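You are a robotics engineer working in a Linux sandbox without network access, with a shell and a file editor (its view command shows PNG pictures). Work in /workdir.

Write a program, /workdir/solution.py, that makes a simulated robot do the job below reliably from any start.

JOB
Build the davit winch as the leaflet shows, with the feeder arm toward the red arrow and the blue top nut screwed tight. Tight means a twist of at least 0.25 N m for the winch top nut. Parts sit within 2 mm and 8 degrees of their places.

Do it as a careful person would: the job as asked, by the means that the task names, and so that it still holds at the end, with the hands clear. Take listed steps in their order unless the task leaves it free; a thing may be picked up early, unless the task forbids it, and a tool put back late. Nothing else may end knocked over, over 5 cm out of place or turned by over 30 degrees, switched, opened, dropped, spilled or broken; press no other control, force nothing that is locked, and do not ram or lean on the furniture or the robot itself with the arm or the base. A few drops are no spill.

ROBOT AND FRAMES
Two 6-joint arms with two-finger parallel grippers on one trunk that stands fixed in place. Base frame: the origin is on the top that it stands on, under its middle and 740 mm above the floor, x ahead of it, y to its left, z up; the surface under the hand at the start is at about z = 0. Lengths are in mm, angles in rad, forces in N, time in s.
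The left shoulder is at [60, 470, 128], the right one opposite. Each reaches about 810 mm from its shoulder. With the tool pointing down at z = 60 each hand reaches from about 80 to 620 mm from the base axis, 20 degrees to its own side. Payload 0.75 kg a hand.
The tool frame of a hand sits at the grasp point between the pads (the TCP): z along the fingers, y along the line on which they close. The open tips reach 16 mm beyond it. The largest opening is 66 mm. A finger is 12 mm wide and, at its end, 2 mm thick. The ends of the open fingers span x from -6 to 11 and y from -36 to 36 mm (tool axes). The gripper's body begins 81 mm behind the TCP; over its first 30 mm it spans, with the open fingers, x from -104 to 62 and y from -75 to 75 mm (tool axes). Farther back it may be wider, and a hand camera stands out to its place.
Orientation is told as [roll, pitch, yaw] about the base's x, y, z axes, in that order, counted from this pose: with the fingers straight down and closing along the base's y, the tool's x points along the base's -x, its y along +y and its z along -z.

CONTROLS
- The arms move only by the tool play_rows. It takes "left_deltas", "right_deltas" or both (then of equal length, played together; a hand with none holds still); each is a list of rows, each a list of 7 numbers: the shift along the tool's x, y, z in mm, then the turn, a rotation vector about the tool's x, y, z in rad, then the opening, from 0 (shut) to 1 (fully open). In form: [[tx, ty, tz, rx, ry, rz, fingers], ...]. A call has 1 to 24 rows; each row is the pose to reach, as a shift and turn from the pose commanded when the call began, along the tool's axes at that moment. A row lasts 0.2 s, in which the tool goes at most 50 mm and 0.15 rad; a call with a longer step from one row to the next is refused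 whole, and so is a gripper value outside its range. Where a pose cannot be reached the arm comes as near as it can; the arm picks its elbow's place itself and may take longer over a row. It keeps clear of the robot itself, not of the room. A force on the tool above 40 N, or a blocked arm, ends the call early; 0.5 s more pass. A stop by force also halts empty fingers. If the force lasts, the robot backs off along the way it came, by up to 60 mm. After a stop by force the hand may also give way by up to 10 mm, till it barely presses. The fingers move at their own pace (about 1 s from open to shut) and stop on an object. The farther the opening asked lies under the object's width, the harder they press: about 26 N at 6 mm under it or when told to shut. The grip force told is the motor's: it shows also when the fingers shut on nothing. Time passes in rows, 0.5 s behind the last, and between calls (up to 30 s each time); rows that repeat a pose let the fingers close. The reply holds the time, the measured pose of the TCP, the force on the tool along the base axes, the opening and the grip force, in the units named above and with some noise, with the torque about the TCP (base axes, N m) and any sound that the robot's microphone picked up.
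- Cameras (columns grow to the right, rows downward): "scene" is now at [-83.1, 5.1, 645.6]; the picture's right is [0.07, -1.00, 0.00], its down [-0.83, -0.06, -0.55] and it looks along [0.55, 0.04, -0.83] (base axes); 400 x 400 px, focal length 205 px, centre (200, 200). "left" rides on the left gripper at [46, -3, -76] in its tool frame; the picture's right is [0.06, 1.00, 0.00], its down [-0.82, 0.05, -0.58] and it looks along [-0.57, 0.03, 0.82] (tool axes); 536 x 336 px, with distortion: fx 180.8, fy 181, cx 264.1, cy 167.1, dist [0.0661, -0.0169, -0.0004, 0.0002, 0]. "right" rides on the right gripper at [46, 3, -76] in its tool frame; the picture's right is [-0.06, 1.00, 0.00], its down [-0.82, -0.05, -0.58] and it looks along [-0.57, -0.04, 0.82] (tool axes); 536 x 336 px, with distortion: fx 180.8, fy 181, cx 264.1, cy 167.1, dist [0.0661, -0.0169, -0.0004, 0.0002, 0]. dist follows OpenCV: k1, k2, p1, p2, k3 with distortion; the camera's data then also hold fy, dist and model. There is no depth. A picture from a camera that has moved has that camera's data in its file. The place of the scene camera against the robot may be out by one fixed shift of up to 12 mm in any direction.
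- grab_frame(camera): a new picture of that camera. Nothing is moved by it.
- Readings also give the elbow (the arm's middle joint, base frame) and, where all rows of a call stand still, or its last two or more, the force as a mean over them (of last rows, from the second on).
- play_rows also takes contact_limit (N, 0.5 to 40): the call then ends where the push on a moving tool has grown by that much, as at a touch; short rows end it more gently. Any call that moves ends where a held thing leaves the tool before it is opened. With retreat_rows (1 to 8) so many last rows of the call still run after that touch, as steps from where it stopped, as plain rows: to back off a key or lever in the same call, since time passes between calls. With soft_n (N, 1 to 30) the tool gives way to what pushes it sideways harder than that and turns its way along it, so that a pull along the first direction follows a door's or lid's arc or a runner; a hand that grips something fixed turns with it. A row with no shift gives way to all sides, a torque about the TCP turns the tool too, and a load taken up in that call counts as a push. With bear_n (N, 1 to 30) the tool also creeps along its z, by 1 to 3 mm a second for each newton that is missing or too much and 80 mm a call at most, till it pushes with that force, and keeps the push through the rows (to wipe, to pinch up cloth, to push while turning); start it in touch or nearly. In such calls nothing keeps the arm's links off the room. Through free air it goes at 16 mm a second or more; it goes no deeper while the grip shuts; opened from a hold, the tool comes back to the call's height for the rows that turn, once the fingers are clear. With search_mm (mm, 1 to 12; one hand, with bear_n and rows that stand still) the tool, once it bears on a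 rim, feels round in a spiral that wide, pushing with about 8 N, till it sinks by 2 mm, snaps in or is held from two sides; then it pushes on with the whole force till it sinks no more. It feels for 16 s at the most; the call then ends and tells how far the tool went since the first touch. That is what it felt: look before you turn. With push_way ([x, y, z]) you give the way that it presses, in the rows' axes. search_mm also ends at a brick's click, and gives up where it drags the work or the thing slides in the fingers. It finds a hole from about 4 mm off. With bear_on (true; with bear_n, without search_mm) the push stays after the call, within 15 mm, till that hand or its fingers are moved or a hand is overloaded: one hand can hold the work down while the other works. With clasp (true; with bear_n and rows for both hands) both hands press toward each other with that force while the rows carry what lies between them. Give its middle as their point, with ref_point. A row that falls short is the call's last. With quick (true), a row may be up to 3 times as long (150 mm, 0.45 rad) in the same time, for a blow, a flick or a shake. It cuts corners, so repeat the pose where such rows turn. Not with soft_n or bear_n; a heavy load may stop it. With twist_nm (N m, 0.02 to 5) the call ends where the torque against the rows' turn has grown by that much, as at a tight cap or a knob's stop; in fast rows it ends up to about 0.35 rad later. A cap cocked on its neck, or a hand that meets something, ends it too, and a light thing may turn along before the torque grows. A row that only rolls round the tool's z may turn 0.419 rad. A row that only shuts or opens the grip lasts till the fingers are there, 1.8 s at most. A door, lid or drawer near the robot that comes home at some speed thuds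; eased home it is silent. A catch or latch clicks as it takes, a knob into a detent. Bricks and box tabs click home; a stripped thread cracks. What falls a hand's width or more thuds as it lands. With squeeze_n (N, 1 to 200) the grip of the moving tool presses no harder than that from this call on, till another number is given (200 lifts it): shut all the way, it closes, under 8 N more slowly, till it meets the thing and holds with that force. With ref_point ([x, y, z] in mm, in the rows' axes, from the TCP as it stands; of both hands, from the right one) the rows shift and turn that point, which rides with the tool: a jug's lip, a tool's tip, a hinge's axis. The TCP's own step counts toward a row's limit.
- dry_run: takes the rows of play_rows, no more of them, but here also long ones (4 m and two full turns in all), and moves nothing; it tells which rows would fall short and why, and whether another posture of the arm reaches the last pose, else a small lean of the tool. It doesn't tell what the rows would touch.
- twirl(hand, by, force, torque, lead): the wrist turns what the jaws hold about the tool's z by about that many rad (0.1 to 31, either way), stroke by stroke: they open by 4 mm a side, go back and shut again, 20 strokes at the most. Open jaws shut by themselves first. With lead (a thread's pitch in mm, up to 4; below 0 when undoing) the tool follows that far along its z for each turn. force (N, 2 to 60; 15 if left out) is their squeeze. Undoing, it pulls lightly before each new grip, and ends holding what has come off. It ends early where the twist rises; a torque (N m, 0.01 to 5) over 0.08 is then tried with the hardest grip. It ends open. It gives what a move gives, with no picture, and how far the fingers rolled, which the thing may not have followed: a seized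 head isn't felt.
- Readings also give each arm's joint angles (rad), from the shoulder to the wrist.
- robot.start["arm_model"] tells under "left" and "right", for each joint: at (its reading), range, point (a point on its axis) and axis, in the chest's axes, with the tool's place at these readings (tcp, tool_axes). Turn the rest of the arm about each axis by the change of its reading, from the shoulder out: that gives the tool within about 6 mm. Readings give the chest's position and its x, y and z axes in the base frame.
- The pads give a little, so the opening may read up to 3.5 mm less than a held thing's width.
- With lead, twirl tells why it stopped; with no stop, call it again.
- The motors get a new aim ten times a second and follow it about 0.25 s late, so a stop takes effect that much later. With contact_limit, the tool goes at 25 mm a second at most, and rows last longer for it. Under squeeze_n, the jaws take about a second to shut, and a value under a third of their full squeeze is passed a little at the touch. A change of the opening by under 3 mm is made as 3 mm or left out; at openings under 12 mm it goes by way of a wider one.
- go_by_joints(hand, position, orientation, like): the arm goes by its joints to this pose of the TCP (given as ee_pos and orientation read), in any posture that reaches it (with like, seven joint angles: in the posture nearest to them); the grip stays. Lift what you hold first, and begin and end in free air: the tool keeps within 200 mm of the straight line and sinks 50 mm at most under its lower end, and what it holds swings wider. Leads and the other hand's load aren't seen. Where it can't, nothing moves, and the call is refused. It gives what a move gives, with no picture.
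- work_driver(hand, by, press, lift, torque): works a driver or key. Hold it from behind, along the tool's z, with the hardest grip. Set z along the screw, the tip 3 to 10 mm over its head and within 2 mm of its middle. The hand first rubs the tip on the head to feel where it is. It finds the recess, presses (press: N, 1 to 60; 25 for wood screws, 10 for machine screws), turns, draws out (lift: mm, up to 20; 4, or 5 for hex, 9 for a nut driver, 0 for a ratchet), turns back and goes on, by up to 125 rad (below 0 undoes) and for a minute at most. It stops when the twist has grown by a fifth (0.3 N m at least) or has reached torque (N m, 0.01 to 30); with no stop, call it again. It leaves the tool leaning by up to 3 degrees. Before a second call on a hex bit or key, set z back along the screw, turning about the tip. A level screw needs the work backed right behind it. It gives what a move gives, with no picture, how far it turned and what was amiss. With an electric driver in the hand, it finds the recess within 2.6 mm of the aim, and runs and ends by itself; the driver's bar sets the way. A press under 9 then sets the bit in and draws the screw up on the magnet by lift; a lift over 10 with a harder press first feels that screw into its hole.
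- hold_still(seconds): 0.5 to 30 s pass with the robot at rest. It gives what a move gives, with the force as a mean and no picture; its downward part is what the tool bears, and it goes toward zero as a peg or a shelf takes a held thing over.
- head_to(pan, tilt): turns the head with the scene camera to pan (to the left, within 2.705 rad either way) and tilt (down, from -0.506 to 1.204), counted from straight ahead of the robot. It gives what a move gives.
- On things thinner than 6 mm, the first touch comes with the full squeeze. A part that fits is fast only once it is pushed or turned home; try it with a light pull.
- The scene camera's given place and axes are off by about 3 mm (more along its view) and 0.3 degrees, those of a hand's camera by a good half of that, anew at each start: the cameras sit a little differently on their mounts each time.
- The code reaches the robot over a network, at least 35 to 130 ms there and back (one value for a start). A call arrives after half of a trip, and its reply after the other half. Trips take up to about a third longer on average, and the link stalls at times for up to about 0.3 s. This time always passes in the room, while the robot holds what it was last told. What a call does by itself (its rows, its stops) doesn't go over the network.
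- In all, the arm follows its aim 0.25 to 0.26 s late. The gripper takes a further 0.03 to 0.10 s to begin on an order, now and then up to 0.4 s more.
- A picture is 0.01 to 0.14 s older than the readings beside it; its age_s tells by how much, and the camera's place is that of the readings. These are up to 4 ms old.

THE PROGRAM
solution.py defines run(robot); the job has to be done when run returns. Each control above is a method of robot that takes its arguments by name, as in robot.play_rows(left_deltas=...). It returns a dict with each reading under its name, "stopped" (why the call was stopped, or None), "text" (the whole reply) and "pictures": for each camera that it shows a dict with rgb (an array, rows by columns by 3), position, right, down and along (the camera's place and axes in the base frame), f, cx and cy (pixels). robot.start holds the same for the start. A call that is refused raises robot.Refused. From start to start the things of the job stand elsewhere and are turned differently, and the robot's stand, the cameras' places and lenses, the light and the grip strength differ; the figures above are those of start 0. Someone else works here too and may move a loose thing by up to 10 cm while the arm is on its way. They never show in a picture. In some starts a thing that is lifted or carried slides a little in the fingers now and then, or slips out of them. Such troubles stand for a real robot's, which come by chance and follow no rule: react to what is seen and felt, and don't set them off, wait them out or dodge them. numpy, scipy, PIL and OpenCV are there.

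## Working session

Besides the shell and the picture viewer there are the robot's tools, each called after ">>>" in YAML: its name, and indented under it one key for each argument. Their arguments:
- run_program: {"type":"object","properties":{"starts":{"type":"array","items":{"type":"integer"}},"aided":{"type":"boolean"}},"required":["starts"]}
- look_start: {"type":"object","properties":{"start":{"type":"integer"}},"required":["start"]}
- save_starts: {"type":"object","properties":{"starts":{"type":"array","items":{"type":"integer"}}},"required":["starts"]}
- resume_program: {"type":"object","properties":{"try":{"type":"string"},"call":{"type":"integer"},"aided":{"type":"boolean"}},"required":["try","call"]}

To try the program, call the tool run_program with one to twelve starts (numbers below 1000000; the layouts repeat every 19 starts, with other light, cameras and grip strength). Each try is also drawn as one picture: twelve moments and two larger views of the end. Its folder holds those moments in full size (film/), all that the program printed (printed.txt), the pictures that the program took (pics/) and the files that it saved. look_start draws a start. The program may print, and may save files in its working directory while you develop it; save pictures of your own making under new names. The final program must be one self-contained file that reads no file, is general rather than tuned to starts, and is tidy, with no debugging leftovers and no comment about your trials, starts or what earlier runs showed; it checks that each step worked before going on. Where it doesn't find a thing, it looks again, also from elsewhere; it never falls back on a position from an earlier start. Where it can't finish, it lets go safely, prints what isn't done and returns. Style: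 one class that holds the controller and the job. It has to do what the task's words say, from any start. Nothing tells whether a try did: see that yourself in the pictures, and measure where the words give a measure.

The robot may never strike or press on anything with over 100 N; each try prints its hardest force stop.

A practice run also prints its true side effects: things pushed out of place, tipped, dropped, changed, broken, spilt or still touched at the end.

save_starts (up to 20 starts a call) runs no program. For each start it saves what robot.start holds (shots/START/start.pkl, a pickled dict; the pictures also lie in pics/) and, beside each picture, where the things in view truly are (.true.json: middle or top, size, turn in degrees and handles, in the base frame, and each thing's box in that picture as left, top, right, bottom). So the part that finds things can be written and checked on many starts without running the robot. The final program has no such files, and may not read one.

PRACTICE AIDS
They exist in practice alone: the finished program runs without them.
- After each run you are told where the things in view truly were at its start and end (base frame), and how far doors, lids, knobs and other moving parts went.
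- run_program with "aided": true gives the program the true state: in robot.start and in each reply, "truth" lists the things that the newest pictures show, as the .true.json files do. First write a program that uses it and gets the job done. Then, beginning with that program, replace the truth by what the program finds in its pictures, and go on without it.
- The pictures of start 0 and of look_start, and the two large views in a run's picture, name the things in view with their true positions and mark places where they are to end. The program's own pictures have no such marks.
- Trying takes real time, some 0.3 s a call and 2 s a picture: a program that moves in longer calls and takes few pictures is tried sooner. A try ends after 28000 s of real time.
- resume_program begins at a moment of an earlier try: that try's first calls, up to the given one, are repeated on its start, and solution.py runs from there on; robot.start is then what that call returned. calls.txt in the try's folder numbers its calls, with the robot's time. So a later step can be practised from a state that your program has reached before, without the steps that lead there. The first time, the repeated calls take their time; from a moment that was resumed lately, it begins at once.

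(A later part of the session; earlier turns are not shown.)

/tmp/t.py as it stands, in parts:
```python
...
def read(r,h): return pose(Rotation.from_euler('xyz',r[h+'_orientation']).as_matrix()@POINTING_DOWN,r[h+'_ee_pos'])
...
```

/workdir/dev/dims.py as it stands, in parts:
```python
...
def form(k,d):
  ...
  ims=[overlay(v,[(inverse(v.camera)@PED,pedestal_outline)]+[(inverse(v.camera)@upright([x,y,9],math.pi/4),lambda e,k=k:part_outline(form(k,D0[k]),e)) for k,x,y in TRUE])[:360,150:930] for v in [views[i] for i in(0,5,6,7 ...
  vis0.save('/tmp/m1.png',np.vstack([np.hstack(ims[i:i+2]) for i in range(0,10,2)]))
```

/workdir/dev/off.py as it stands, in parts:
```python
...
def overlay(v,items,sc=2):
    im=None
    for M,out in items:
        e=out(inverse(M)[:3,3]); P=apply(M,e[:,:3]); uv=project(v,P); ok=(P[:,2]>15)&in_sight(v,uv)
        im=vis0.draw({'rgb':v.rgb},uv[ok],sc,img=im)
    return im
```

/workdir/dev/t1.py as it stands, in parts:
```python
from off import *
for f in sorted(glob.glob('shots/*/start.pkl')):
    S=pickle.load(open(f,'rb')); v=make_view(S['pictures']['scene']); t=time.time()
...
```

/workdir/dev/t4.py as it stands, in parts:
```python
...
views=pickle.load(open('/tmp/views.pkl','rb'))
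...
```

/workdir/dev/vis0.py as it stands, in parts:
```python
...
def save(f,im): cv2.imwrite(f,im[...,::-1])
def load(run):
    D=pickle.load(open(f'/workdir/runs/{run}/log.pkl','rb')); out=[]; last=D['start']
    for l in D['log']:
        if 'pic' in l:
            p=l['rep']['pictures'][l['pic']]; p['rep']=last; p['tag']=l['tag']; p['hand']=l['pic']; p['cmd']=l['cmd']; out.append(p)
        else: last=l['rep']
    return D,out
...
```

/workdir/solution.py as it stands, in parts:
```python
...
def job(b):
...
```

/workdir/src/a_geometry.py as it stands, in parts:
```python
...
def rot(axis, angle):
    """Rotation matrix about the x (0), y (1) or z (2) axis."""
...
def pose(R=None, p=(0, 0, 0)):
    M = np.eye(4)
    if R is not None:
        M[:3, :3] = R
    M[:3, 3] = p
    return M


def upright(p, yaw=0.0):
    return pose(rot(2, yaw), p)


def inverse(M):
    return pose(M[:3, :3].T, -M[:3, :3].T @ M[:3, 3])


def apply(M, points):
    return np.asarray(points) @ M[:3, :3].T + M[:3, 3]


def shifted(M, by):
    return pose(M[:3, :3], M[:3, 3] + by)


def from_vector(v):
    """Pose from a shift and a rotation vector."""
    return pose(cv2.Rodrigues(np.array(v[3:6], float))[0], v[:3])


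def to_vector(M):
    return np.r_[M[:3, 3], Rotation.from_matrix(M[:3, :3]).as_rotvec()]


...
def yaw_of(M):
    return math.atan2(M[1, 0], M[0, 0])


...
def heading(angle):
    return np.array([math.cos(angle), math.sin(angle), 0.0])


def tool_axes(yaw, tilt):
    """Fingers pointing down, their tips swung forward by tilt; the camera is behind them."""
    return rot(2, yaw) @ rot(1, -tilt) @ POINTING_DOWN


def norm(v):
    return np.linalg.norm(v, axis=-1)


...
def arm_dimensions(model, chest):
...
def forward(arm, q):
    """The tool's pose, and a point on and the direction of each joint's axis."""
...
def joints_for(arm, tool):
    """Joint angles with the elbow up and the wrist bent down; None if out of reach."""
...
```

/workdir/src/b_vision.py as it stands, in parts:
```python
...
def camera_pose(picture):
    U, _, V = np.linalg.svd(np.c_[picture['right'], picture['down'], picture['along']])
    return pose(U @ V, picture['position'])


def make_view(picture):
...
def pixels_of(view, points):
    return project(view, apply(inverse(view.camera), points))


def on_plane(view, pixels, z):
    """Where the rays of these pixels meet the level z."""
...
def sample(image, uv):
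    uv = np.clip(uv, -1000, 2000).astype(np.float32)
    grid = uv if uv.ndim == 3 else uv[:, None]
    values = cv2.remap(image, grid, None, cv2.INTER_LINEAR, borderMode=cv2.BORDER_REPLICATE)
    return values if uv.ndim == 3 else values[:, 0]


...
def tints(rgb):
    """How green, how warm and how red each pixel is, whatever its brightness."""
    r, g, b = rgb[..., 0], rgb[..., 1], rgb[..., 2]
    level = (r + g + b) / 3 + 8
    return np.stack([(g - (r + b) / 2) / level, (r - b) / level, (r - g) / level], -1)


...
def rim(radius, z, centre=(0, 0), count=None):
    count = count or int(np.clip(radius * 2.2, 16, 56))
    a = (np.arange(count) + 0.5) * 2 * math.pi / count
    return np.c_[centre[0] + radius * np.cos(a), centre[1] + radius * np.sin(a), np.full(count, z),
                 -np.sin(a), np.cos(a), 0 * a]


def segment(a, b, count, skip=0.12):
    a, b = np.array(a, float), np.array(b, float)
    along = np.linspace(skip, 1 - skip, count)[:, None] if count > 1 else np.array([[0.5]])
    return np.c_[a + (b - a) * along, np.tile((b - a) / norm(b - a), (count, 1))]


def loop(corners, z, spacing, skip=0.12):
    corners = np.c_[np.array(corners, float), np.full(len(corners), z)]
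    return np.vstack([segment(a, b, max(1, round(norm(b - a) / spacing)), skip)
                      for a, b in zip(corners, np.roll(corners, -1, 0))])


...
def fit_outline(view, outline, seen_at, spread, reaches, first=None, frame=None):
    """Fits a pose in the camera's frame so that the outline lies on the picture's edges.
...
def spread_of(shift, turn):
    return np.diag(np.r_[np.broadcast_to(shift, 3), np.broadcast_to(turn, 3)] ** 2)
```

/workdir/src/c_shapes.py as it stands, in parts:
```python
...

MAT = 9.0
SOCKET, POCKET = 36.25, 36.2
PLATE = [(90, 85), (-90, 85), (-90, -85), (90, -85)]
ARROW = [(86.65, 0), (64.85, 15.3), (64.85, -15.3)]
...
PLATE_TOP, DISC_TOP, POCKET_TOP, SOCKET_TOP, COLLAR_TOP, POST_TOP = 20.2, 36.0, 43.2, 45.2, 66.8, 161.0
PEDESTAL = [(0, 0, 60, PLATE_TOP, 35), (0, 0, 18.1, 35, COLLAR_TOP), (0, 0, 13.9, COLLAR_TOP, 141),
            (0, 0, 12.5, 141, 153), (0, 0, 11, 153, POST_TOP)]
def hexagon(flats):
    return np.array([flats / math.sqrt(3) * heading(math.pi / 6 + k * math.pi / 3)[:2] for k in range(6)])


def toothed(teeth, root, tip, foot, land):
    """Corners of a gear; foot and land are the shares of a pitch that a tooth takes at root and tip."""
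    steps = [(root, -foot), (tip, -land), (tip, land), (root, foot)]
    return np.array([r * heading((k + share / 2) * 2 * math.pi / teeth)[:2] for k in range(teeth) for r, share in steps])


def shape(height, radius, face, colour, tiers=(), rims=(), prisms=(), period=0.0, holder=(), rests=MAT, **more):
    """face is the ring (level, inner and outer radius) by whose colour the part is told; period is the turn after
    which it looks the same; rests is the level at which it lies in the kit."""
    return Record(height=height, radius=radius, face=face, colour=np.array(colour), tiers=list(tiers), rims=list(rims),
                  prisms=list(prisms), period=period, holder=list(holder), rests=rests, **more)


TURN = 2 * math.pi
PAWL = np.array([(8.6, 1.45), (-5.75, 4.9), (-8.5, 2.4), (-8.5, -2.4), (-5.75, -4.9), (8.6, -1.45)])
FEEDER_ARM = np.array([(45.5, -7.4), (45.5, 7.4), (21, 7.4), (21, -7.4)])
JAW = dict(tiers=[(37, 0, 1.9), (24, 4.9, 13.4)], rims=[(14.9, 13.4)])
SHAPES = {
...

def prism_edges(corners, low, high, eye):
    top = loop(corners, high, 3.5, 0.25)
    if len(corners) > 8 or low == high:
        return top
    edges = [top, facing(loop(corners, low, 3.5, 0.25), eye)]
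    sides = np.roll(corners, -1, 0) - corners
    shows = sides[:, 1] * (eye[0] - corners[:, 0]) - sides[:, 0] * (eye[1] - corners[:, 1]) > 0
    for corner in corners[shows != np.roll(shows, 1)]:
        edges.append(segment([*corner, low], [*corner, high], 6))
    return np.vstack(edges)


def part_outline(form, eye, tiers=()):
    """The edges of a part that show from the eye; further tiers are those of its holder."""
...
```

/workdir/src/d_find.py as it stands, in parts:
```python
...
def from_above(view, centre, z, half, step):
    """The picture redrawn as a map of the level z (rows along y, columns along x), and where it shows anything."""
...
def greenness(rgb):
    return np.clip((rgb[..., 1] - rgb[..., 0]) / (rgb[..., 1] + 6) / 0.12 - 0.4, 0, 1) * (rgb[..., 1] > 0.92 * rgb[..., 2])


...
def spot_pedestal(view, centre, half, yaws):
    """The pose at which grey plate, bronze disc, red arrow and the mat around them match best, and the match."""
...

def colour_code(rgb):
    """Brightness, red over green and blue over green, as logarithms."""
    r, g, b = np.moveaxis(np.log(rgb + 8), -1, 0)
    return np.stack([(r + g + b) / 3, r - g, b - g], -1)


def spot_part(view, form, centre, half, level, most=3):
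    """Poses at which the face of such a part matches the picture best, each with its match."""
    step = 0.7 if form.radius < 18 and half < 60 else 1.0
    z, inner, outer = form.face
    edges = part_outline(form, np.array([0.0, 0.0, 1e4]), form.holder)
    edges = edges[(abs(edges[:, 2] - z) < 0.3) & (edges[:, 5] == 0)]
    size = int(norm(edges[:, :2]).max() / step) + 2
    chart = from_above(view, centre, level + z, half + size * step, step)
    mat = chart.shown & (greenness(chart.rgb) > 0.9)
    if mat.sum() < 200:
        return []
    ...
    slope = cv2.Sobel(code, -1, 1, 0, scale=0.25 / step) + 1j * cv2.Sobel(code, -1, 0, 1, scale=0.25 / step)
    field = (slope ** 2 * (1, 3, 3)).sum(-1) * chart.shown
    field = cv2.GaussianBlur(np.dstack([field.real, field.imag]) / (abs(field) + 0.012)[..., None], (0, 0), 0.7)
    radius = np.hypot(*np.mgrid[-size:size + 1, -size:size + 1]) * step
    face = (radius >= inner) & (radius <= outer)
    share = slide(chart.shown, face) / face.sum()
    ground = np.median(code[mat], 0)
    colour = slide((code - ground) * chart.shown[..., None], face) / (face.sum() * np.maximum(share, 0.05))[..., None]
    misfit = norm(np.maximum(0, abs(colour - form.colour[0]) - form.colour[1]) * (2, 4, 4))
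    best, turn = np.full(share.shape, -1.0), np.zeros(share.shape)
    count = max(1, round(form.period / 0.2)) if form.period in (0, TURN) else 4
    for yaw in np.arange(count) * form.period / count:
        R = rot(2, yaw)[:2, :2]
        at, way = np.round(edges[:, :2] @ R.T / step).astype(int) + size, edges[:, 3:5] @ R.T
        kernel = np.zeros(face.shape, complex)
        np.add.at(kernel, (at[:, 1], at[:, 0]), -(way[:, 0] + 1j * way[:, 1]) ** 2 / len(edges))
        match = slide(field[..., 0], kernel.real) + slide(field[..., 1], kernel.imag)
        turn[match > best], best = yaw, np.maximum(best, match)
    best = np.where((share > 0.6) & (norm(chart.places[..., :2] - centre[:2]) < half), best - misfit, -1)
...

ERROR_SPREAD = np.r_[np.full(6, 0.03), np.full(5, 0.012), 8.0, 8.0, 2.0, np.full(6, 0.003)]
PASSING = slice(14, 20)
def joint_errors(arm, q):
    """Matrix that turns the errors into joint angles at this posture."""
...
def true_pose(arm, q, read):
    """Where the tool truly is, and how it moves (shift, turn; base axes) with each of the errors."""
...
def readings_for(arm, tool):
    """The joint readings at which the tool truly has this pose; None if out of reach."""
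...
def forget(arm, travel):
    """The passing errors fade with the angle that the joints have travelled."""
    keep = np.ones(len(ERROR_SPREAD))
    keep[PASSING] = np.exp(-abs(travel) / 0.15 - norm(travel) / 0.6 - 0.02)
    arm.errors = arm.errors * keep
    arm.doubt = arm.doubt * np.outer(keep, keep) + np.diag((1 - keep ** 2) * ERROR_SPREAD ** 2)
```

```bash
cd /workdir; python3 - <<'E'
s=open('src/c_shapes.py').read()
a=s.index("JAW = dict("); b=s.index("def prism_edges")
s=s[:a]+'''# Colours are ranges of colour_code, counted from the mat's colour.
STEEL = [(-0.8, 0.18, 0.01), (0.85, 0.36, 0.17)]
WOOD = [(-0.25, 0.36, -0.26), (0.45, 0.57, -0.08)]
SHAPES = {
    'pawl': shape(19, 9, (19, 0, 3), STEEL, prisms=[(PAWL, 0, 19)], period=TURN),
    'axle': shape(30.6, 4, (9.3, 7, 10), WOOD, tiers=[(4.05, 0, 30.4)], holder=[(11, 0, 9.3)]),
    'large gear': shape(10, 16.1, (10, 5.5, 12.5), [(-0.8, 0.34, -0.62), (0.6, 0.58, -0.16)], rims=[(4.15, 10)],
                        prisms=[(toothed(16, 13.6, 16.15, 0.69, 0.32), 0, 10)], period=TURN / 16),
    'small gear': shape(10, 11.6, (10, 5.2, 8.5), STEEL, rims=[(4.15, 10)],
                        prisms=[(toothed(11, 9.1, 11.65, 0.68, 0.32), 0, 10)], period=TURN / 11),
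    'thrust ring': shape(7.6, 23.5, (7.4, 16, 22), [(-0.4, 0.95, -0.2), (0.4, 1.7, 0.12)],
                         tiers=[(23.5, 0, 7.4)], rims=[(14.35, 7.4)]),
    'bearing': shape(15.6, 19.6, (15.5, 15.5, 18.5), [(-0.7, 0.1, 0.03), (0.2, 0.35, 0.18)],
                     tiers=[(19.65, 0, 15.5)], rims=[(14.35, 15.5)]),
    'spacer': shape(9, 19, (8.9, 15.5, 18), [(0.5, 0.22, 0.0), (1.2, 0.42, 0.16)],
                    tiers=[(19, 0, 8.9)], rims=[(14.35, 8.9)]),
    'drum': shape(79, 59, (79, 21.5, 26.5), STEEL, tiers=[(28, 58, 79)], rims=[(19.92, 79)]),
    'jaw': shape(13.6, 37, (13.4, 16.5, 22.5), [(-0.7, 0.17, 0.07), (0.7, 0.34, 0.2)],
                 tiers=[(37, 0, 1.9), (24, 4.9, 13.4)], rims=[(14.9, 13.4)]),
    'feeder arm': shape(8.3, 21, (8.3, 15, 19.5), STEEL, tiers=[(20.9, 0, 8.3)], period=TURN, rests=38.2,
                        prisms=[(hexagon(24.1), 8.3, 8.3), (FEEDER_ARM, 8.3, 8.3)], holder=[(18, -29, 0)]),
    'spindle': shape(97, 10.8, (34.5, 11, 16.5), WOOD, tiers=[(8.05, 0, 85.5), (10.8, 85.5, 97)],
                     holder=[(17.9, 0, 34.5)]),
    'top nut': shape(14, 20, (14, 13, 17.5), [(-0.5, -0.25, 0.36), (0.3, 0.18, 0.8)], rims=[(11.6, 14)],
                     prisms=[(toothed(12, 18.6, 20.1, 0.75, 0.28), 0, 14)], period=TURN / 12),
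}


'''+s[b:]
open('src/c_shapes.py','w').write(s)
s=open('src/d_find.py').read()
s=s.replace("misfit = norm(np.maximum(0, abs(colour - form.colour[0]) - form.colour[1]) * (2, 4, 4))","misfit = norm((colour - np.clip(colour, *form.colour)) * (2, 4, 4))")
s=s.replace("if form.period in (0, TURN) else 4","if form.period in (0, TURN) else 5").replace("step = 0.7 if form.radius < 18 and half < 60 else 1.0","step = 0.8 if form.radius < 18 else 1.25")
open('src/d_find.py','w').write(s)
E
cat > dev/t5.py <<'E'
from t4 import *
TRUE=[(n.split()[-1] if 'jaw' in n else n,x,y) for n,x,y in TRUE]
S=spread_of
for k,f in SHAPES.items():
    R=[];F=[];T=0
    for v in views[:64]:
        c=on_plane(v,[[264,70]],9)[0]
        if norm(c-v.camera[:3,3])>330 or v.camera[2,3]<130: continue
        t=time.time()
        for r in spot_part(v,f,c,170,f.rests,4):
            d=min(norm(r.place[:2,3]-(x,y)) for n,x,y in TRUE if n==k)
            fit=fit_outline(v,lambda e:part_outline(f,e,f.holder),inverse(v.camera)@r.place,spread_of([2,2,.7],[.004,.004,.15 if f.period else 1e-4]),(3,2,1.5))
            (R if d<4 else F).append([r.match,fit.support,fit.count,norm(r.place[:3,3]-v.camera[:3,3]),*r.place[:2,3]])
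        T=max(T,time.time()-t)
    R=np.array(R);F=np.array(F); R=R[R[:,3]<330]; s=R[:,0]+R[:,1]
    print('%-12s'%k,'t%.2f'%T,len(R),'match',np.percentile(R[:,0],[0,10,50]),'sup',np.percentile(R[:,1],[0,10,50]),'sum',np.percentile(s,[0,10,50]),'\n    false',*F[np.argsort(-F[:,0]-F[:,1])[:3]] if len(F) else [])
E
time python3 dev/t5.py
```

```text
pawl         t1.16 2 match [0.89 0.89 0.9 ] sup [0.74 0.76 0.83] sum [1.63 1.65 1.73] 
    false [  0.6    0.78  21.   310.8  308.66 -98.52] [  0.52   0.83  25.   335.07 431.59  42.07] [  0.57   0.77  24.   267.62 165.46 -84.92]
axle         t0.37 13 match [0.42 0.61 0.68] sup [0.84 0.86 0.91] sum [1.35 1.46 1.63] 
    false [  0.66   0.67  26.   326.06 611.73 295.23] [  0.89   0.26  18.   161.97 590.52 289.75] [  0.83   0.24  16.   163.42 591.35 288.87]
large gear   t0.61 13 match [0.3  0.32 0.44] sup [0.76 0.83 0.9 ] sum [1.07 1.16 1.31] 
    false [  0.23   0.39  31.   306.61 397.91 100.07] [  0.22   0.31  25.   288.31 332.6   34.91] [  0.21   0.31  25.   282.56 345.83  38.01]
small gear   t0.49 8 match [0.5  0.5  0.53] sup [0.77 0.81 0.9 ] sum [1.3  1.35 1.41] 
    false [  0.2    0.47  28.   316.45 432.53  46.59] [  0.15   0.5   30.   292.13 406.93  20.99] [   0.16    0.47   28.    324.55  317.49 -114.64]
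thrust ring  t0.15 13 match [0.9  0.91 0.94] sup [0.89 0.91 0.95] sum [1.85 1.85 1.88] 
    false [  0.79   0.34  37.   322.51 236.04 -24.86]
bearing      t0.19 14 match [0.24 0.3  0.43] sup [0.36 0.48 0.77] sum [0.65 0.77 1.28] 
    false [   0.79    0.45   46.    240.48  126.32 -145.15] [   0.67    0.47   49.    300.76  205.74 -127.39] [   0.67    0.45   47.    298.71  195.96 -120.77]
spacer       t0.15 4 match [0.5  0.56 0.81] sup [0.87 0.88 0.91] sum [1.43 1.48 1.7 ] 
    false [   0.17    0.37   32.    204.38  316.7  -346.02] [  0.26   0.24  23.   325.88 715.25 116.1 ] [  0.18   0.32  30.   255.37 607.3   15.55]
drum         t0.23 6 match [0.71 0.71 0.74] sup [0.67 0.67 0.7 ] sum [1.39 1.39 1.42] 
    false [  0.28   0.54  48.   378.14 496.31  86.49] [  0.37   0.32  31.   300.84 483.5  125.81] [  0.38   0.28  39.   276.25 498.69 125.58]
jaw          t0.19 16 match [0.46 0.54 0.63] sup [0.54 0.56 0.76] sum [1.01 1.18 1.38] 
    false [   0.59    0.39   72.    302.53  210.74 -128.64] [   0.6     0.36   65.    300.66  193.46 -123.27] [  0.64   0.29  42.   163.49 591.45 288.57]
feeder arm   t0.86 6 match [0.19 0.3  0.6 ] sup [0.39 0.55 0.73] sum [0.58 0.85 1.33] 
    false [  0.52   0.63  93.   269.75 517.11 128.1 ] [  0.5    0.63  92.   265.17 593.56 194.79] [  0.45   0.67  94.   213.64 604.   188.6 ]
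spindle      t0.45 8 match [0.38 0.38 0.52] sup [0.71 0.78 0.84] sum [1.27 1.28 1.34] 
    false [  0.49   0.19  16.   297.82 574.96 297.55] [  0.34   0.29  22.   295.1  570.93 299.23] [  0.38   0.23  19.   275.06 544.53 287.23]
top nut      t0.27 5 match [0.76 0.76 0.77] sup [0.99 0.99 0.99] sum [1.74 1.74 1.76] 
    false [  0.28   0.29  21.   251.26 652.3  229.3 ] [  0.2    0.27  20.   201.28 660.62 252.94] [  0.24   0.23  17.   253.05 656.28 230.66]
real	2m29.473s
user	2m28.511s
sys	0m1.152s
```

```bash
cd /workdir; python3 - <<'E'
s=open('src/c_shapes.py').read()
a=s.index("def shape(height"); b=s.index("def prism_edges")
s=s[:a]+'''def shape(height, radius, hold, face, colour, **more):
    """A kind of part.

    hold:   the level of the fingertips on it, and its width there
    face:   a ring (level, inner and outer radius) by whose colour it is told, and that colour's range
    period: the turn after which it looks the same (0 if round)
    rests:  the level at which it lies in the kit, and holder the tiers of what it stands in there
    bulk:   cylinders (x, radius, bottom, top) that take up its room
    across: the directions in which the fingers may close on it (None: any)
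    """
    usual = dict(tiers=[], rims=[], prisms=[], period=0.0, rests=MAT, holder=[], bulk=[(0, radius, 0, height)],
                 across=None)
    return Record(height=height, radius=radius, level=hold[0], width=hold[1], face=face, colour=np.array(colour),
                  **{**usual, **more})


TURN = 2 * math.pi
PAWL = np.array([(8.6, 1.45), (-5.75, 4.9), (-8.5, 2.4), (-8.5, -2.4), (-5.75, -4.9), (8.6, -1.45)])
FEEDER_ARM = np.array([(45.5, -7.4), (45.5, 7.4), (21, 7.4), (21, -7.4)])
STEEL = [(-0.8, 0.18, 0.01), (0.85, 0.36, 0.17)]
WOOD = [(-0.25, 0.36, -0.26), (0.45, 0.57, -0.08)]
SHAPES = {
    'pawl': shape(19, 9, (9.5, 9), (19, 0, 3), STEEL, prisms=[(PAWL, 0, 19)], period=TURN,
                  bulk=[(-3.5, 5, 0, 19), (4.5, 4, 0, 19)], across=np.radians([13.5, -13.5, 166.5, -166.5])),
    'axle': shape(30.6, 4, (14, 8), (9.3, 7, 10), WOOD, tiers=[(4.05, 0, 30.4)], holder=[(11, 0, 9.3)]),
    'large gear': shape(10, 16.1, (2, 32), (10, 5.5, 12.5), [(-0.8, 0.34, -0.62), (0.6, 0.58, -0.16)],
                        prisms=[(toothed(16, 13.6, 16.15, 0.69, 0.32), 0, 10)], rims=[(4.15, 10)], period=TURN / 16),
    'small gear': shape(10, 11.6, (2, 23), (10, 5.2, 8.5), STEEL,
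                        prisms=[(toothed(11, 9.1, 11.65, 0.68, 0.32), 0, 10)], rims=[(4.15, 10)], period=TURN / 11),
    'thrust ring': shape(7.6, 23.5, (1.2, 47), (7.4, 16, 22), [(-0.4, 0.95, -0.2), (0.4, 1.7, 0.12)],
                         tiers=[(23.5, 0, 7.4)], rims=[(14.35, 7.4)]),
    'bearing': shape(15.6, 19.6, (3.5, 39), (15.5, 15.5, 18.5), [(-0.7, 0.1, 0.03), (0.2, 0.35, 0.18)],
                     tiers=[(19.65, 0, 15.5)], rims=[(14.35, 15.5)]),
    'spacer': shape(9, 19, (1.5, 38), (8.9, 15.5, 18), [(0.5, 0.22, 0.0), (1.2, 0.42, 0.16)],
                    tiers=[(19, 0, 8.9)], rims=[(14.35, 8.9)]),
    'drum': shape(79, 59, (64, 56), (79, 21.5, 26.5), STEEL, tiers=[(28, 58, 79)], rims=[(19.92, 79)],
                  bulk=[(0, 59, 0, 42), (0, 48, 42, 53), (0, 28, 53, 79)]),
    'jaw': shape(13.6, 37, (6, 48), (13.4, 16.5, 22.5), [(-0.7, 0.17, 0.07), (0.7, 0.34, 0.2)],
                 tiers=[(37, 0, 1.9), (24, 4.9, 13.4)], rims=[(14.9, 13.4)], bulk=[(0, 37, 0, 4), (0, 24, 4, 13.6)]),
    'feeder arm': shape(8.3, 21, (1.2, 42), (8.3, 15, 19.5), STEEL, tiers=[(20.9, 0, 8.3)], period=TURN,
                        prisms=[(hexagon(24.1), 8.3, 8.3), (FEEDER_ARM, 8.3, 8.3)], rests=38.2, holder=[(18, -29, 0)],
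                        bulk=[(0, 21, 0, 8.3), (27, 8, 0, 8.3), (40, 8, -24, 8.3)],
                        across=np.radians([a + b for a in (0, 180) for b in range(-50, 51, 10)])),
    'spindle': shape(97, 10.8, (87.5, 21.6), (34.5, 11, 16.5), WOOD, tiers=[(8.05, 0, 85.5), (10.8, 85.5, 97)],
                     holder=[(17.9, 0, 34.5)], bulk=[(0, 8, 0, 85.5), (0, 10.8, 85.5, 97)]),
    'top nut': shape(14, 20, (3, 40), (14, 13, 17.5), [(-0.5, -0.25, 0.36), (0.3, 0.18, 0.8)],
                     prisms=[(toothed(12, 18.6, 20.1, 0.75, 0.28), 0, 14)], rims=[(11.6, 14)], period=TURN / 12),
}


'''+s[b:]
open('src/c_shapes.py','w').write(s)
E
cat > src/e_plan.py <<'E'
from d_find import *  #DEV


# ---------------------------------------------------------------- room for the arms

LEAFLET = Record(length=420, depth=193, height=265)
MAST = (0, 10, 50, 700)


def block(xs, ys, zs):
    return np.stack(np.meshgrid(xs, ys, zs), -1).reshape(-1, 3).astype(float)


HAND_BODY = np.vstack([block((-27, 0, 27), np.linspace(-75, 75, 11), (-77,)),
                       block((-27, 27), np.linspace(-75, 75, 11), (-100,)),
                       block((-104, -88, -72, -57), (-22, 0, 22), (-85, -130)),
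                       block((-42, 45, 62), (-20, 0, 20), (-81, -110)), block((-35, 35), (-40, 0, 40), (-135, -170))])


def hand_points(gap):
    """Points on the surface of the gripper, in the tool's frame."""
    z = np.array([15.5, 8, 0, -10, -20, -30, -42, -55, -66])
    far, near = np.interp(-z, (-15.5, 55), (-3, -27)), np.interp(-z, (-15.5, 55), (8.5, 30))
    thick = np.interp(-z, (-15.5, 10, 40, 55), (2.5, 8.5, 23, 32))
    finger = np.vstack([np.c_[x, gap / 2 + y, z] for x in (far, (far + near) / 2, near) for y in (0 * z, thick)])
    return np.vstack([finger, finger * (1, -1, 1), HAND_BODY])


def part_points(form):
    return np.vstack([rim(radius, z, (x, 0), 12)[:, :3] for x, radius, low, high in form.bulk for z in (low, high)])


def cylinders_of(bulk, place):
    """Rows of (x, y, radius, top) in the base frame."""
    return [(*apply(place, (x, 0, 0))[:2], radius, place[2, 3] + high) for x, radius, low, high in bulk]


def beyond(*gaps):
    gaps = np.stack(np.broadcast_arrays(*gaps), -1)
    return norm(np.maximum(gaps, 0)) + np.minimum(gaps.max(-1), 0)


def from_leaflet(leaflet, points):
    along, across, z = apply(inverse(leaflet), points).T
    slope = np.array([-LEAFLET.depth / 2, LEAFLET.height])
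    off = np.c_[abs(across) - LEAFLET.depth / 2, z]
    off -= np.clip(off @ slope / (slope @ slope), 0, 1)[:, None] * slope
    return beyond(abs(along) - LEAFLET.length / 2, norm(off) * np.where(off.sum(1) > 0, 1, -1))


def clearance(room, points, floor=True):
    """How near these points come to anything in the room."""
    low, high = points.min(0), points.max(0)
    things = room.cylinders
    reach = things[:, 2:3] + 40
    things = things[((things[:, :2] > low[:2] - reach) & (things[:, :2] < high[:2] + reach)).all(1)
                    & (things[:, 3] > low[2] - 40)]
    x, y, z = apply(inverse(room.pedestal), points).T
    least = min(40.0, beyond(abs(x) - 90, abs(y) - 85, z - PLATE_TOP).min(), low[2] - MAT if floor else 40.0,
                from_leaflet(room.leaflet, points).min() - 8)
    if len(things):
        radial = np.hypot(points[:, :1] - things[:, 0], points[:, 1:2] - things[:, 1]) - things[:, 2]
        least = min(least, beyond(radial, points[:, 2:] - things[:, 3]).min())
    return least


def link_clearance(room, arm, q):
    """How far the surfaces of upper arm and forearm stay from the leaflet and the mast."""
    joints = forward(arm, q)[1]
    share = np.linspace(0.1, 1, 16)[:, None]
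    points = np.vstack([a + share * (b - a) for a, b in (joints[1:3], joints[2:4])])
    return min(from_leaflet(room.leaflet, points).min(), (norm(points[:, :2] - MAST[:2]) - MAST[2]).min()) - 28


def posture(room, arm, tool):
    """Joint angles for this pose that are well inside the arm's range, with the links' clearance; or None."""
    q = joints_for(arm, shifted(tool, -arm.errors[11:14]))
    if q is None or not 0.3 < q[4] < 2.08 or abs(q[3]) > 1.9 or q[2] < 0.3:
        return None
    if (q < arm.limits[:, 0] + 0.12).any() or (q > arm.limits[:, 1] - 0.12).any():
        return None
    spare = link_clearance(room, arm, q)
    return Record(q=q, spare=spare) if spare > 0 else None


def grasp_pose(form, place, yaw, tilt):
    """The tool's pose with the pads across the part's axis and the lowest point of the fingers at its hold."""
    R = tool_axes(yaw, tilt)
    tcp = place[:3, 3] - R @ (3, 0, 11.5)
    tcp[2] = place[2, 3] + form.level - min((R @ (x, 0, 15.5))[2] for x in (-2, 8.3))
    return pose(R, tcp)


def route(room, arm, start, goal, points):
    """Joint angles along a free way between two poses of the tool, rising at either end if need be; or None."""
    def sweep(a, b):
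        count = int(abs(b - a) @ (600, 600, 450, 150, 200, 80) / 25) + 1
        return a + np.arange(1, count + 1)[:, None] / count * (b - a)

    def free(qs, margin):
        return all(clearance(room, apply(shifted(forward(arm, q)[0], arm.errors[11:14]), points)) > margin
                   and link_clearance(room, arm, q) > spare for q in qs)

    def column(end):
        steps = [joints_for(arm, shifted(end, -arm.errors[11:14]))]
        margin = min(6.0, clearance(room, apply(end, points)) - 1.5)
        for rise in range(30, 301, 30):
            higher = joints_for(arm, shifted(end, rise * UP - arm.errors[11:14]))
            if higher is None or not 0.2 < higher[4] < 2.15 or not free([higher], margin):
                break
            steps.append(higher)
        return steps

    ends = [joints_for(arm, shifted(end, -arm.errors[11:14])) for end in (start, goal)]
    if ends[0] is None or ends[1] is None:
        return None
    spare = min(5.0, *[link_clearance(room, arm, q) - 2 for q in ends])
    ups, downs = column(start), column(goal)
    pairs = sorted(np.ndindex(len(ups), len(downs)), key=lambda p: (sum(p), abs(p[0] - p[1])))
    for margin in (18, 9):
        roomy = [[free([q], margin) for q in steps] for steps in (ups, downs)]
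        for i, j in pairs:
            across = sweep(ups[i], downs[j])
            if roomy[0][i] and roomy[1][j] and free(across[::3], margin) and free(across, margin):
                return np.array(ups[:i + 1] + list(across) + downs[:j][::-1])
    return None
E
cat > src/f_motion.py <<'E'
from e_plan import *  #DEV


class Setback(Exception):
    """A step didn't go as it should."""


class Winch:
    """The controller of both arms, and the job."""

    def __init__(self, robot):
        self.robot = robot
        self.reply = robot.start
        self.arms = [self.make_arm(name) for name in ('left', 'right')]
        self.pedestal = self.leaflet = self.mat = None
        self.loose, self.fitted, self.holders = [], [], []

    # ------------------------------------------------------------ moving

    def make_arm(self, name):
        arm = arm_dimensions(self.reply['arm_model'][name], np.array(self.reply['chest position'], float))
        arm.name, arm.held, arm.opening = name, None, 66.0
        arm.errors, arm.doubt = np.zeros(len(ERROR_SPREAD)), np.diag(ERROR_SPREAD ** 2)
        # How far each joint ends beyond its command after a move down (first row) or up (second row).
        arm.lags = np.array([[3, 24, 16, 4, 4, 4], [-3, 0, 0, -4, -4, -4]]) / 1000
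        arm.q = np.array(self.reply[name + '_joint angles'])[[0, 1, 3, 4, 5, 6]]
        self.read(arm)
        arm.command = arm.read
        arm.given = arm.mount = inverse(arm.read) @ camera_pose(self.reply['pictures'][name])
        return arm

    def read(self, arm):
        turn = Rotation.from_euler('xyz', self.reply[arm.name + '_orientation']).as_matrix()
        arm.read = pose(turn @ POINTING_DOWN, self.reply[arm.name + '_ee_pos'])
        arm.gap = self.reply[arm.name + '_finger_gap']
        q = joints_for(arm, arm.read)
        if q is not None:
            forget(arm, q - arm.q)
            arm.q = q

    def tool(self, arm):
        """Where the tool truly is."""
        return true_pose(arm, arm.q, arm.read)[0]

    def play(self, arm, poses, **options):
        """Commands these poses, one a row. False if the robot stopped on the way."""
        for first in range(0, len(poses), 24):
            back = inverse(arm.command)
            rows = [[*map(float, to_vector(back @ M)), arm.opening / 66] for M in poses[first:first + 24]]
            self.reply = self.robot.play_rows(**{arm.name + '_deltas': rows}, **options)
            self.read(arm)
            reset = self.reply['stopped'] or 'is now the measured' in self.reply['text']
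            arm.command = arm.read if reset else poses[first + len(rows) - 1]
            if reset:
                return False
        return True

    def follow(self, arm, path, pace=1.0, **options):
        """Leads the joints' readings along this path, commanding ahead by what each joint trails."""
        start, lag = arm.q, arm.q - joints_for(arm, arm.command)
        commands, last, moved = [start - lag], start, np.zeros(6)
        for q in path:
            going = abs(q - last) > 0.0012
            step = np.where(going, q - last, 0)
            moved = np.where(step * moved < 0, step, moved + step)
            lag = np.where(going, np.where(step > 0, arm.lags[1], arm.lags[0]), lag)
            last = np.where(going, q, last)
            commands.append(last - lag)
        commands = np.array(commands)
        poses = [forward(arm, q)[0] for q in commands]
        steps = np.array([to_vector(inverse(a) @ b) for a, b in zip(poses, poses[1:])])
        length = np.r_[0, np.cumsum(np.maximum(norm(steps[:, :3]) / 40, norm(steps[:, 3:]) / 0.12) / pace + 1e-6)]
        count = math.ceil(length[-1] + min(1.5, 3 * length[-1]))
        speeds = np.minimum(1, (np.minimum(np.arange(count) + 0.3, np.arange(count)[::-1]) + 0.6) / 1.9)
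        marks = np.cumsum(speeds) / speeds.sum() * length[-1]
        rows = [forward(arm, [np.interp(mark, length, joint) for joint in commands.T])[0] for mark in marks]
        done = self.play(arm, rows + rows[-1:], **options)
        if done and not options:
            learned = abs(moved) > 0.004
            arm.lags[(moved > 0).astype(int)[learned], learned] = (arm.q - commands[-1])[learned]
        return done

    def straight(self, arm, goal, pace=0.5, **options):
        """Moves the tool along a line to this true pose."""
        start = self.tool(arm)
        way = to_vector(inverse(start) @ goal)
        count = int(max(norm(way[:3]) / 12, norm(way[3:]) / 0.1)) + 1
        path = [readings_for(arm, start @ from_vector(way * (k + 1) / count)) for k in range(count)]
        if any(q is None for q in path):
            raise Setback('out of reach')
        return self.follow(arm, path, pace, **options)

    def travel(self, arm, goal):
        """Moves the tool to this true pose by a way that is clear of everything."""
        points = hand_points(arm.gap)
        if arm.held:
            points = np.vstack([points, apply(arm.grip, part_points(arm.held.form))])
        path = route(self.room(), arm, self.tool(arm), goal, points)
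        if path is None:
            raise Setback('no free way')
        if not self.follow(arm, [q - joint_errors(arm, q - arm.errors[:6]) @ arm.errors for q in path[1:]]):
            raise Setback('the arm was stopped on its way')

    def set_gap(self, arm, gap, **options):
        rows = math.ceil(abs(gap - arm.gap) / 14) + 1
        arm.opening = min(66.0, gap)
        self.play(arm, [arm.command] * rows, **options)

    def room(self, without=None):
        """What stands in the way of the arms."""
        rows = [MAST] + self.holders + cylinders_of([(x, r, low, high) for x, _, r, low, high in PEDESTAL], self.pedestal)
        for side in (1, -1):
            rows += [(*apply(self.pedestal, (side * SOCKET, 0, 0))[:2], 8.5, SOCKET_TOP),
                     (*apply(self.pedestal, (0, side * POCKET, 0))[:2], 10, POCKET_TOP)]
        for part in self.loose + self.fitted:
            if part is not without:
                rows += cylinders_of(part.form.bulk, part.place)
        return Record(cylinders=np.array(rows), pedestal=self.pedestal, leaflet=self.leaflet)
E
```

```text
(no output)
```

```bash
cd /workdir; python3 - <<'E'
s=open('src/d_find.py').read()
s=s.replace("ERROR_SPREAD = np.r_[np.full(6, 0.03), np.full(5, 0.012), 8.0, 8.0, 2.0, np.full(6, 0.003)]","ERROR_SPREAD = np.r_[0.02, 0.012, 0.012, 0.035, 0.035, 0.045, np.full(5, 0.006), 14.0, 14.0, 2.0, np.full(6, 0.002)]")
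a=s.index("def colour_code")
s=s[:a]+'''def spot_mat(view, pedestal):
    """The mat's pose and half sides, from the green that lies around the pedestal."""
    chart = from_above(view, pedestal[:2, 3], MAT, 600, 4.0)
    green = ((greenness(chart.rgb) > 0.6) & chart.shown).astype(np.uint8)
    green = cv2.morphologyEx(green, cv2.MORPH_OPEN, np.ones((3, 3), np.uint8))
    around = norm(chart.places[..., :2] - pedestal[:2, 3]) < 115
    pieces = cv2.connectedComponents(cv2.dilate(green | around, np.ones((5, 5), np.uint8)))[1]
    mat = (pieces == pieces[around][0]) & (green > 0)
    centre, sides, angle = cv2.minAreaRect(chart.places[mat][:, :2].astype(np.float32))
    return Record(place=upright([*centre, MAT], math.radians(angle)), half=np.array(sides) / 2)


def spot_leaflet(view, mat):
    """The pose at which the standing leaflet's printed face matches best, and the match."""
    _, warm, red = np.moveaxis(tints(view.soft), -1, 0)
    grey = view.soft.mean(-1)
    level = cv2.blur(grey, (7, 7))
    paper = np.clip((0.36 - warm) / 0.1, 0, 1) * np.clip((red + 0.12) / 0.08, 0, 1) * np.clip(level / 25 - 2, 0, 1)
    printed = paper * np.clip(cv2.blur(abs(grey - level), (7, 7)) / (level + 10) / 0.06, 0, 1)
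    looks = np.dstack([printed, paper]).astype(np.float32)
    long, high = np.linspace(-0.95, 0.95, 9), np.linspace(0.05, 0.95, 5)
    inside = block(long, high, (0,))
    outside = np.vstack([block(long, (-0.07, 1.07), (0,)), block((-1.08, 1.08), high, (0,))])
    along, up, _ = np.vstack([inside, outside]).T
    face = np.c_[along * LEAFLET.length / 2, (up - 1) * LEAFLET.depth / 2, up * LEAFLET.height]

    def best_of(centre, half, step, yaws):
        ticks = np.arange(-half, half + 1, step)
        places = block(centre[0] + ticks, centre[1] + ticks, (0,))
        matches = []
        for yaw in yaws:
            seen = sample(looks, pixels_of(view, places[:, None] + face @ rot(2, yaw).T))
            fronts = (mat.place[:3, 3] - places) @ heading(yaw - math.pi / 2) > LEAFLET.depth / 2
            matches.append((seen[:, :len(inside), 0].mean(1) - 0.6 * seen[:, len(inside):, 1].mean(1)) * fronts)
        i, j = np.unravel_index(np.argmax(matches), np.shape(matches))
        return upright(places[j], yaws[i]), float(matches[i][j])

    place, _ = best_of(mat.place[:2, 3], 440, 20, yaw_of(mat.place) + np.radians(
        [side + off for side in (0, 90, 180, 270) for off in (-8, 0, 8)]))
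    return best_of(place[:2, 3], 36, 3, yaw_of(place) + np.radians(np.arange(-8, 8.1, 1)))


'''+s[a:]
open('src/d_find.py','w').write(s)
s=open('src/e_plan.py').read()
s=s.replace("LEAFLET = Record(length=420, depth=193, height=265)\n","").replace('''def block(xs, ys, zs):
    return np.stack(np.meshgrid(xs, ys, zs), -1).reshape(-1, 3).astype(float)


''','').replace("MAST = (0, 10, 50, 700)\n\n\n","MAST = (0, 10, 50, 700)\n").replace("joints = forward(arm, q)[1]\n","joints = forward(arm, q)[1] + arm.errors[11:14]\n")
open('src/e_plan.py','w').write(s)
s=open('src/a_geometry.py').read()
s=s.replace("def norm(v):",'''def block(xs, ys, zs):
    return np.stack(np.meshgrid(xs, ys, zs), -1).reshape(-1, 3).astype(float)


def norm(v):''')
open('src/a_geometry.py','w').write(s)
s=open('src/c_shapes.py').read()
s=s.replace("MAT = 9.0\n","MAT = 9.0\nLEAFLET = Record(length=420, depth=193, height=265)\n")
open('src/c_shapes.py','w').write(s)
E
cat > dev/t6.py <<'E'
from off import *
import json
ims=[]
for f in sorted(glob.glob('shots/*/start.pkl')):
    S=pickle.load(open(f,'rb')); v=make_view(S['pictures']['scene']); t=time.time()
    M,m=spot_pedestal(v,(350,0),300,np.radians(np.arange(0,90,10)))
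    fit=fit_outline(v,lambda e:np.vstack([loop(PLATE,PLATE_TOP,9,.06),rim(60,34.7)]),inverse(v.camera)@M,spread_of([8,8,3],[.005,.005,.1]),(3,2,1.5)); M=v.camera@fit.pose
    mat=spot_mat(v,M); L,lm=spot_leaflet(v,mat)
    tr=[]
    for g in glob.glob(f.replace('start.pkl','pics/*.true.json')):
        d=json.load(open(g)); tr+=[x for val in d.values() if isinstance(val,list) for x in val if isinstance(x,dict) and 'leaf' in x.get('name','')]
    print(f[6:8],M[:3,3],round(math.degrees(yaw_of(M)),1),round(fit.support,2),mat.place[:2,3].round(),round(math.degrees(yaw_of(mat.place))),mat.half.round(),'L',L[:2,3].round(),round(math.degrees(yaw_of(L))),round(lm,2),[(x['centre'],x['yaw']) for x in tr[:1]],round(time.time()-t,1))
    e=np.vstack([segment(a,b,20,0) for a,b in[((-210,0,265),(210,0,265)),((-210,-96,0),(210,-96,0)),((-210,-96,0),(-210,0,265)),((210,-96,0),(210,0,265))]])
    ims.append(overlay(v,[(inverse(v.camera)@L,lambda _:e),(inverse(v.camera)@mat.place,lambda _:loop(mat.half*[(1,1),(-1,1),(-1,-1),(1,-1)],0,20))],1)[80:330,:320])
vis0.save('/tmp/m1.png',np.vstack([np.hstack(ims[i:i+5]) for i in range(0,15,5)]))
E
python3 dev/t6.py; head -c 600 shots/0/pics/000_left.true.json
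```

```text
0/ [358.38  85.51  -0.16] 45.5 0.9 [378.  72.] 45 [426. 165.] L [218. 375.] 42 0.58 [] 1.0
1/ [351.26  74.98   0.17] 45.2 0.8 [367.  57.] 45 [420. 163.] L [113. 217.] 44 0.71 [] 1.4
11 [359.48  82.31  -0.25] 45.1 0.83 [379.  68.] 45 [426. 163.] L [116. 219.] 48 0.67 [] 1.3
13 [360.06  75.75   0.6 ] 45.3 0.84 [385.  61.] 45 [429. 167.] L [132. 178.] 45 0.56 [([178.0, 251.0, 133.0], 43.0)] 1.3
14 [354.51  76.32   1.33] 45.2 0.85 [374.  63.] 45 [423. 161.] L [165. 329.] 40 0.61 [] 1.3
15 [360.67  74.6    1.17] 45.4 0.83 [377.  55.] 45 [419. 164.] L [200. 364.] 42 0.63 [] 1.3
16 [361.66  69.29  -2.66] 44.9 0.83 [374.  51.] 45 [412. 160.] L [126. 220.] 40 0.65 [([158.0, 258.0, 133.0], 40.0)] 1.3
2/ [364.11  77.11   0.53] 44.9 0.87 [384.  65.] 45 [427. 164.] L [143. 313.] 42 0.58 [] 1.3
3/ [363.06  74.4   -1.1 ] 45.0 0.82 [379.  60.] 45 [420. 163.] L [103. 193.] 47 0.64 [([144.0, 246.0, 133.0], 47.0)] 1.3
4/ [361.5   67.55   1.21] 44.6 0.87 [377.  53.] 45 [419. 163.] L [169. 248.] 39 0.64 [] 1.3
5/ [359.81  70.3   -0.95] 45.1 0.82 [373.  51.] 45 [414. 161.] L [168. 263.] 42 0.69 [([169.0, 272.0, 133.0], 41.0)] 1.3
6/ [363.56  82.02  -1.43] 45.0 0.89 [379.  67.] 45 [419. 163.] L [131. 228.] 47 0.65 [] 1.0
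7/ [363.73  67.37   1.68] 45.1 0.84 [382.  46.] 45 [421. 167.] L [118. 273.] 45 0.6 [] 1.0
8/ [356.1   79.43  -1.48] 44.9 0.84 [369.  62.] 45 [413. 160.] L [109. 282.] 44 0.6 [] 1.2
9/ [359.54  79.97  -0.55] 45.1 0.79 [375.  63.] 45 [417. 161.] L [129. 203.] 46 0.69 [([160.0, 233.0, 133.0], 46.0)] 1.0
{"time_s": 0.0, "things": [{"name": "gear axle", "centre": [339.0, -120.0, 25.0], "size": [8.0, 8.0, 31.0], "yaw": 45.0, "tilt": 0, "foot_top_z": [9.0, 40.0], "box": [59, 94, 78, 104]}, {"name": "large winch gear", "centre": [297.0, -163.0, 14.0], "size": [32.0, 32.0, 10.0], "yaw": 45.0, "tilt": 0, "foot_top_z": [9.0, 19.0], "box": [12, 53, 46, 78]}, {"name": "small winch gear", "centre": [251.0, -209.0, 14.0], "size": [23.0, 23.0, 10.0], "yaw": 45.0, "tilt": 0, "foot_top_z": [9.0, 19.0]}, {"name": "gear axle", "centre": [297.0, -78.0, 25.0], "size": [8.0, 8.0, 31.0], "yaw": 45.0, "tilt": 0, "
```

View /tmp/m1.png

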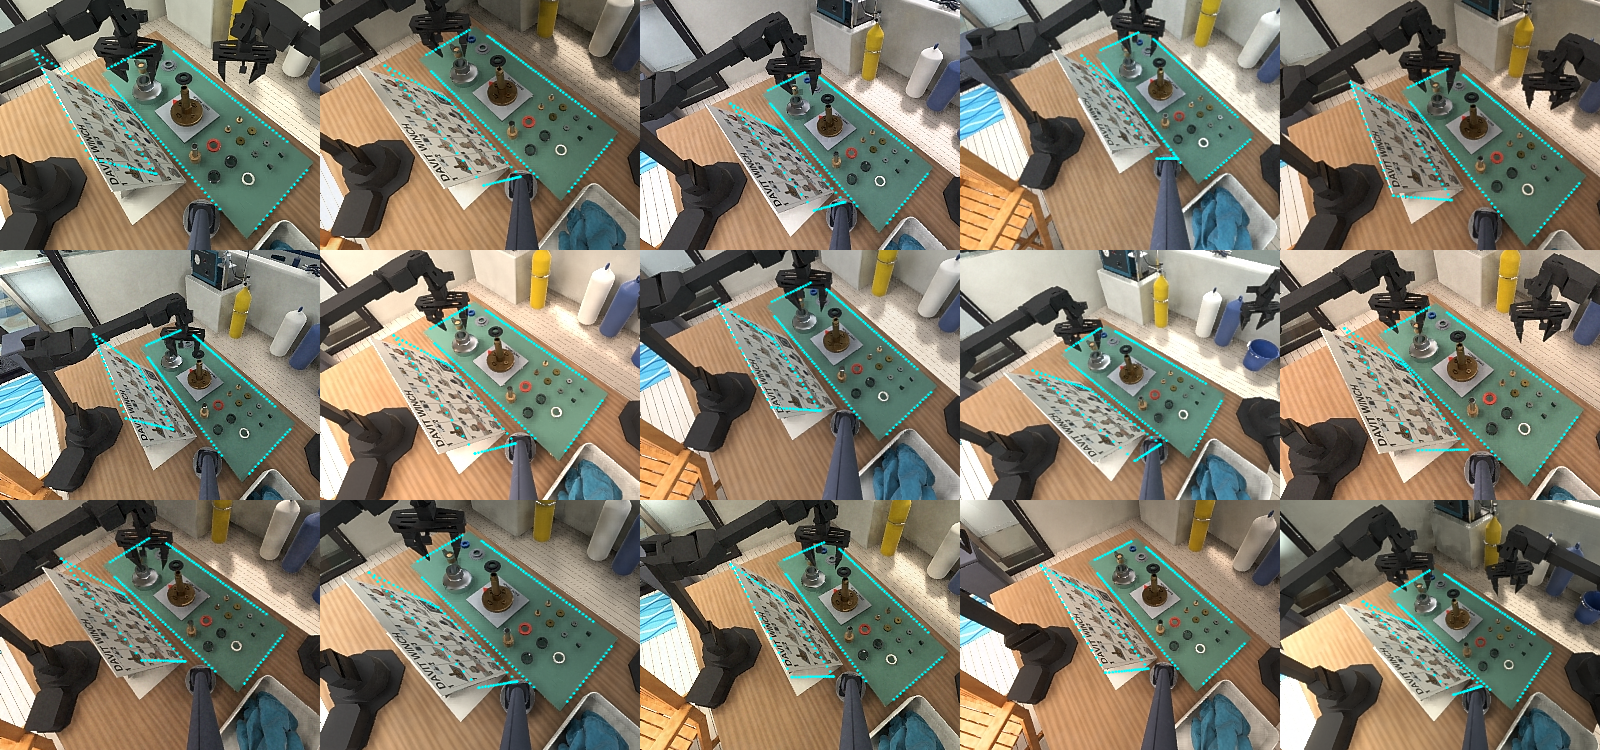

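```bash
cd /workdir; cat > dev/t7.py <<'E'
from off import *
ims=[]
for s,c,y in[(3,(144,246),47),(5,(169,272),41),(9,(160,233),46),(13,(178,251),43)]:
    S=pickle.load(open(f'shots/{s}/start.pkl','rb')); v=make_view(S['pictures']['scene'])
    L=upright([*c,0],math.radians(y))
    e=np.vstack([segment(a,b,20,0) for a,b in[((-210,0,265),(210,0,265)),((-210,-96,0),(210,-96,0)),((-210,-96,0),(-210,0,265)),((210,-96,0),(210,0,265)),((-210,96,0),(-210,0,265))]])
    ims.append(overlay(v,[(inverse(v.camera)@L,lambda _:e)],3)[380:980,100:750])
vis0.save('/tmp/m1.png',np.vstack([np.hstack(ims[i:i+2]) for i in(0,2)]))
E
python3 dev/t7.py
```

```text
(no output)
```

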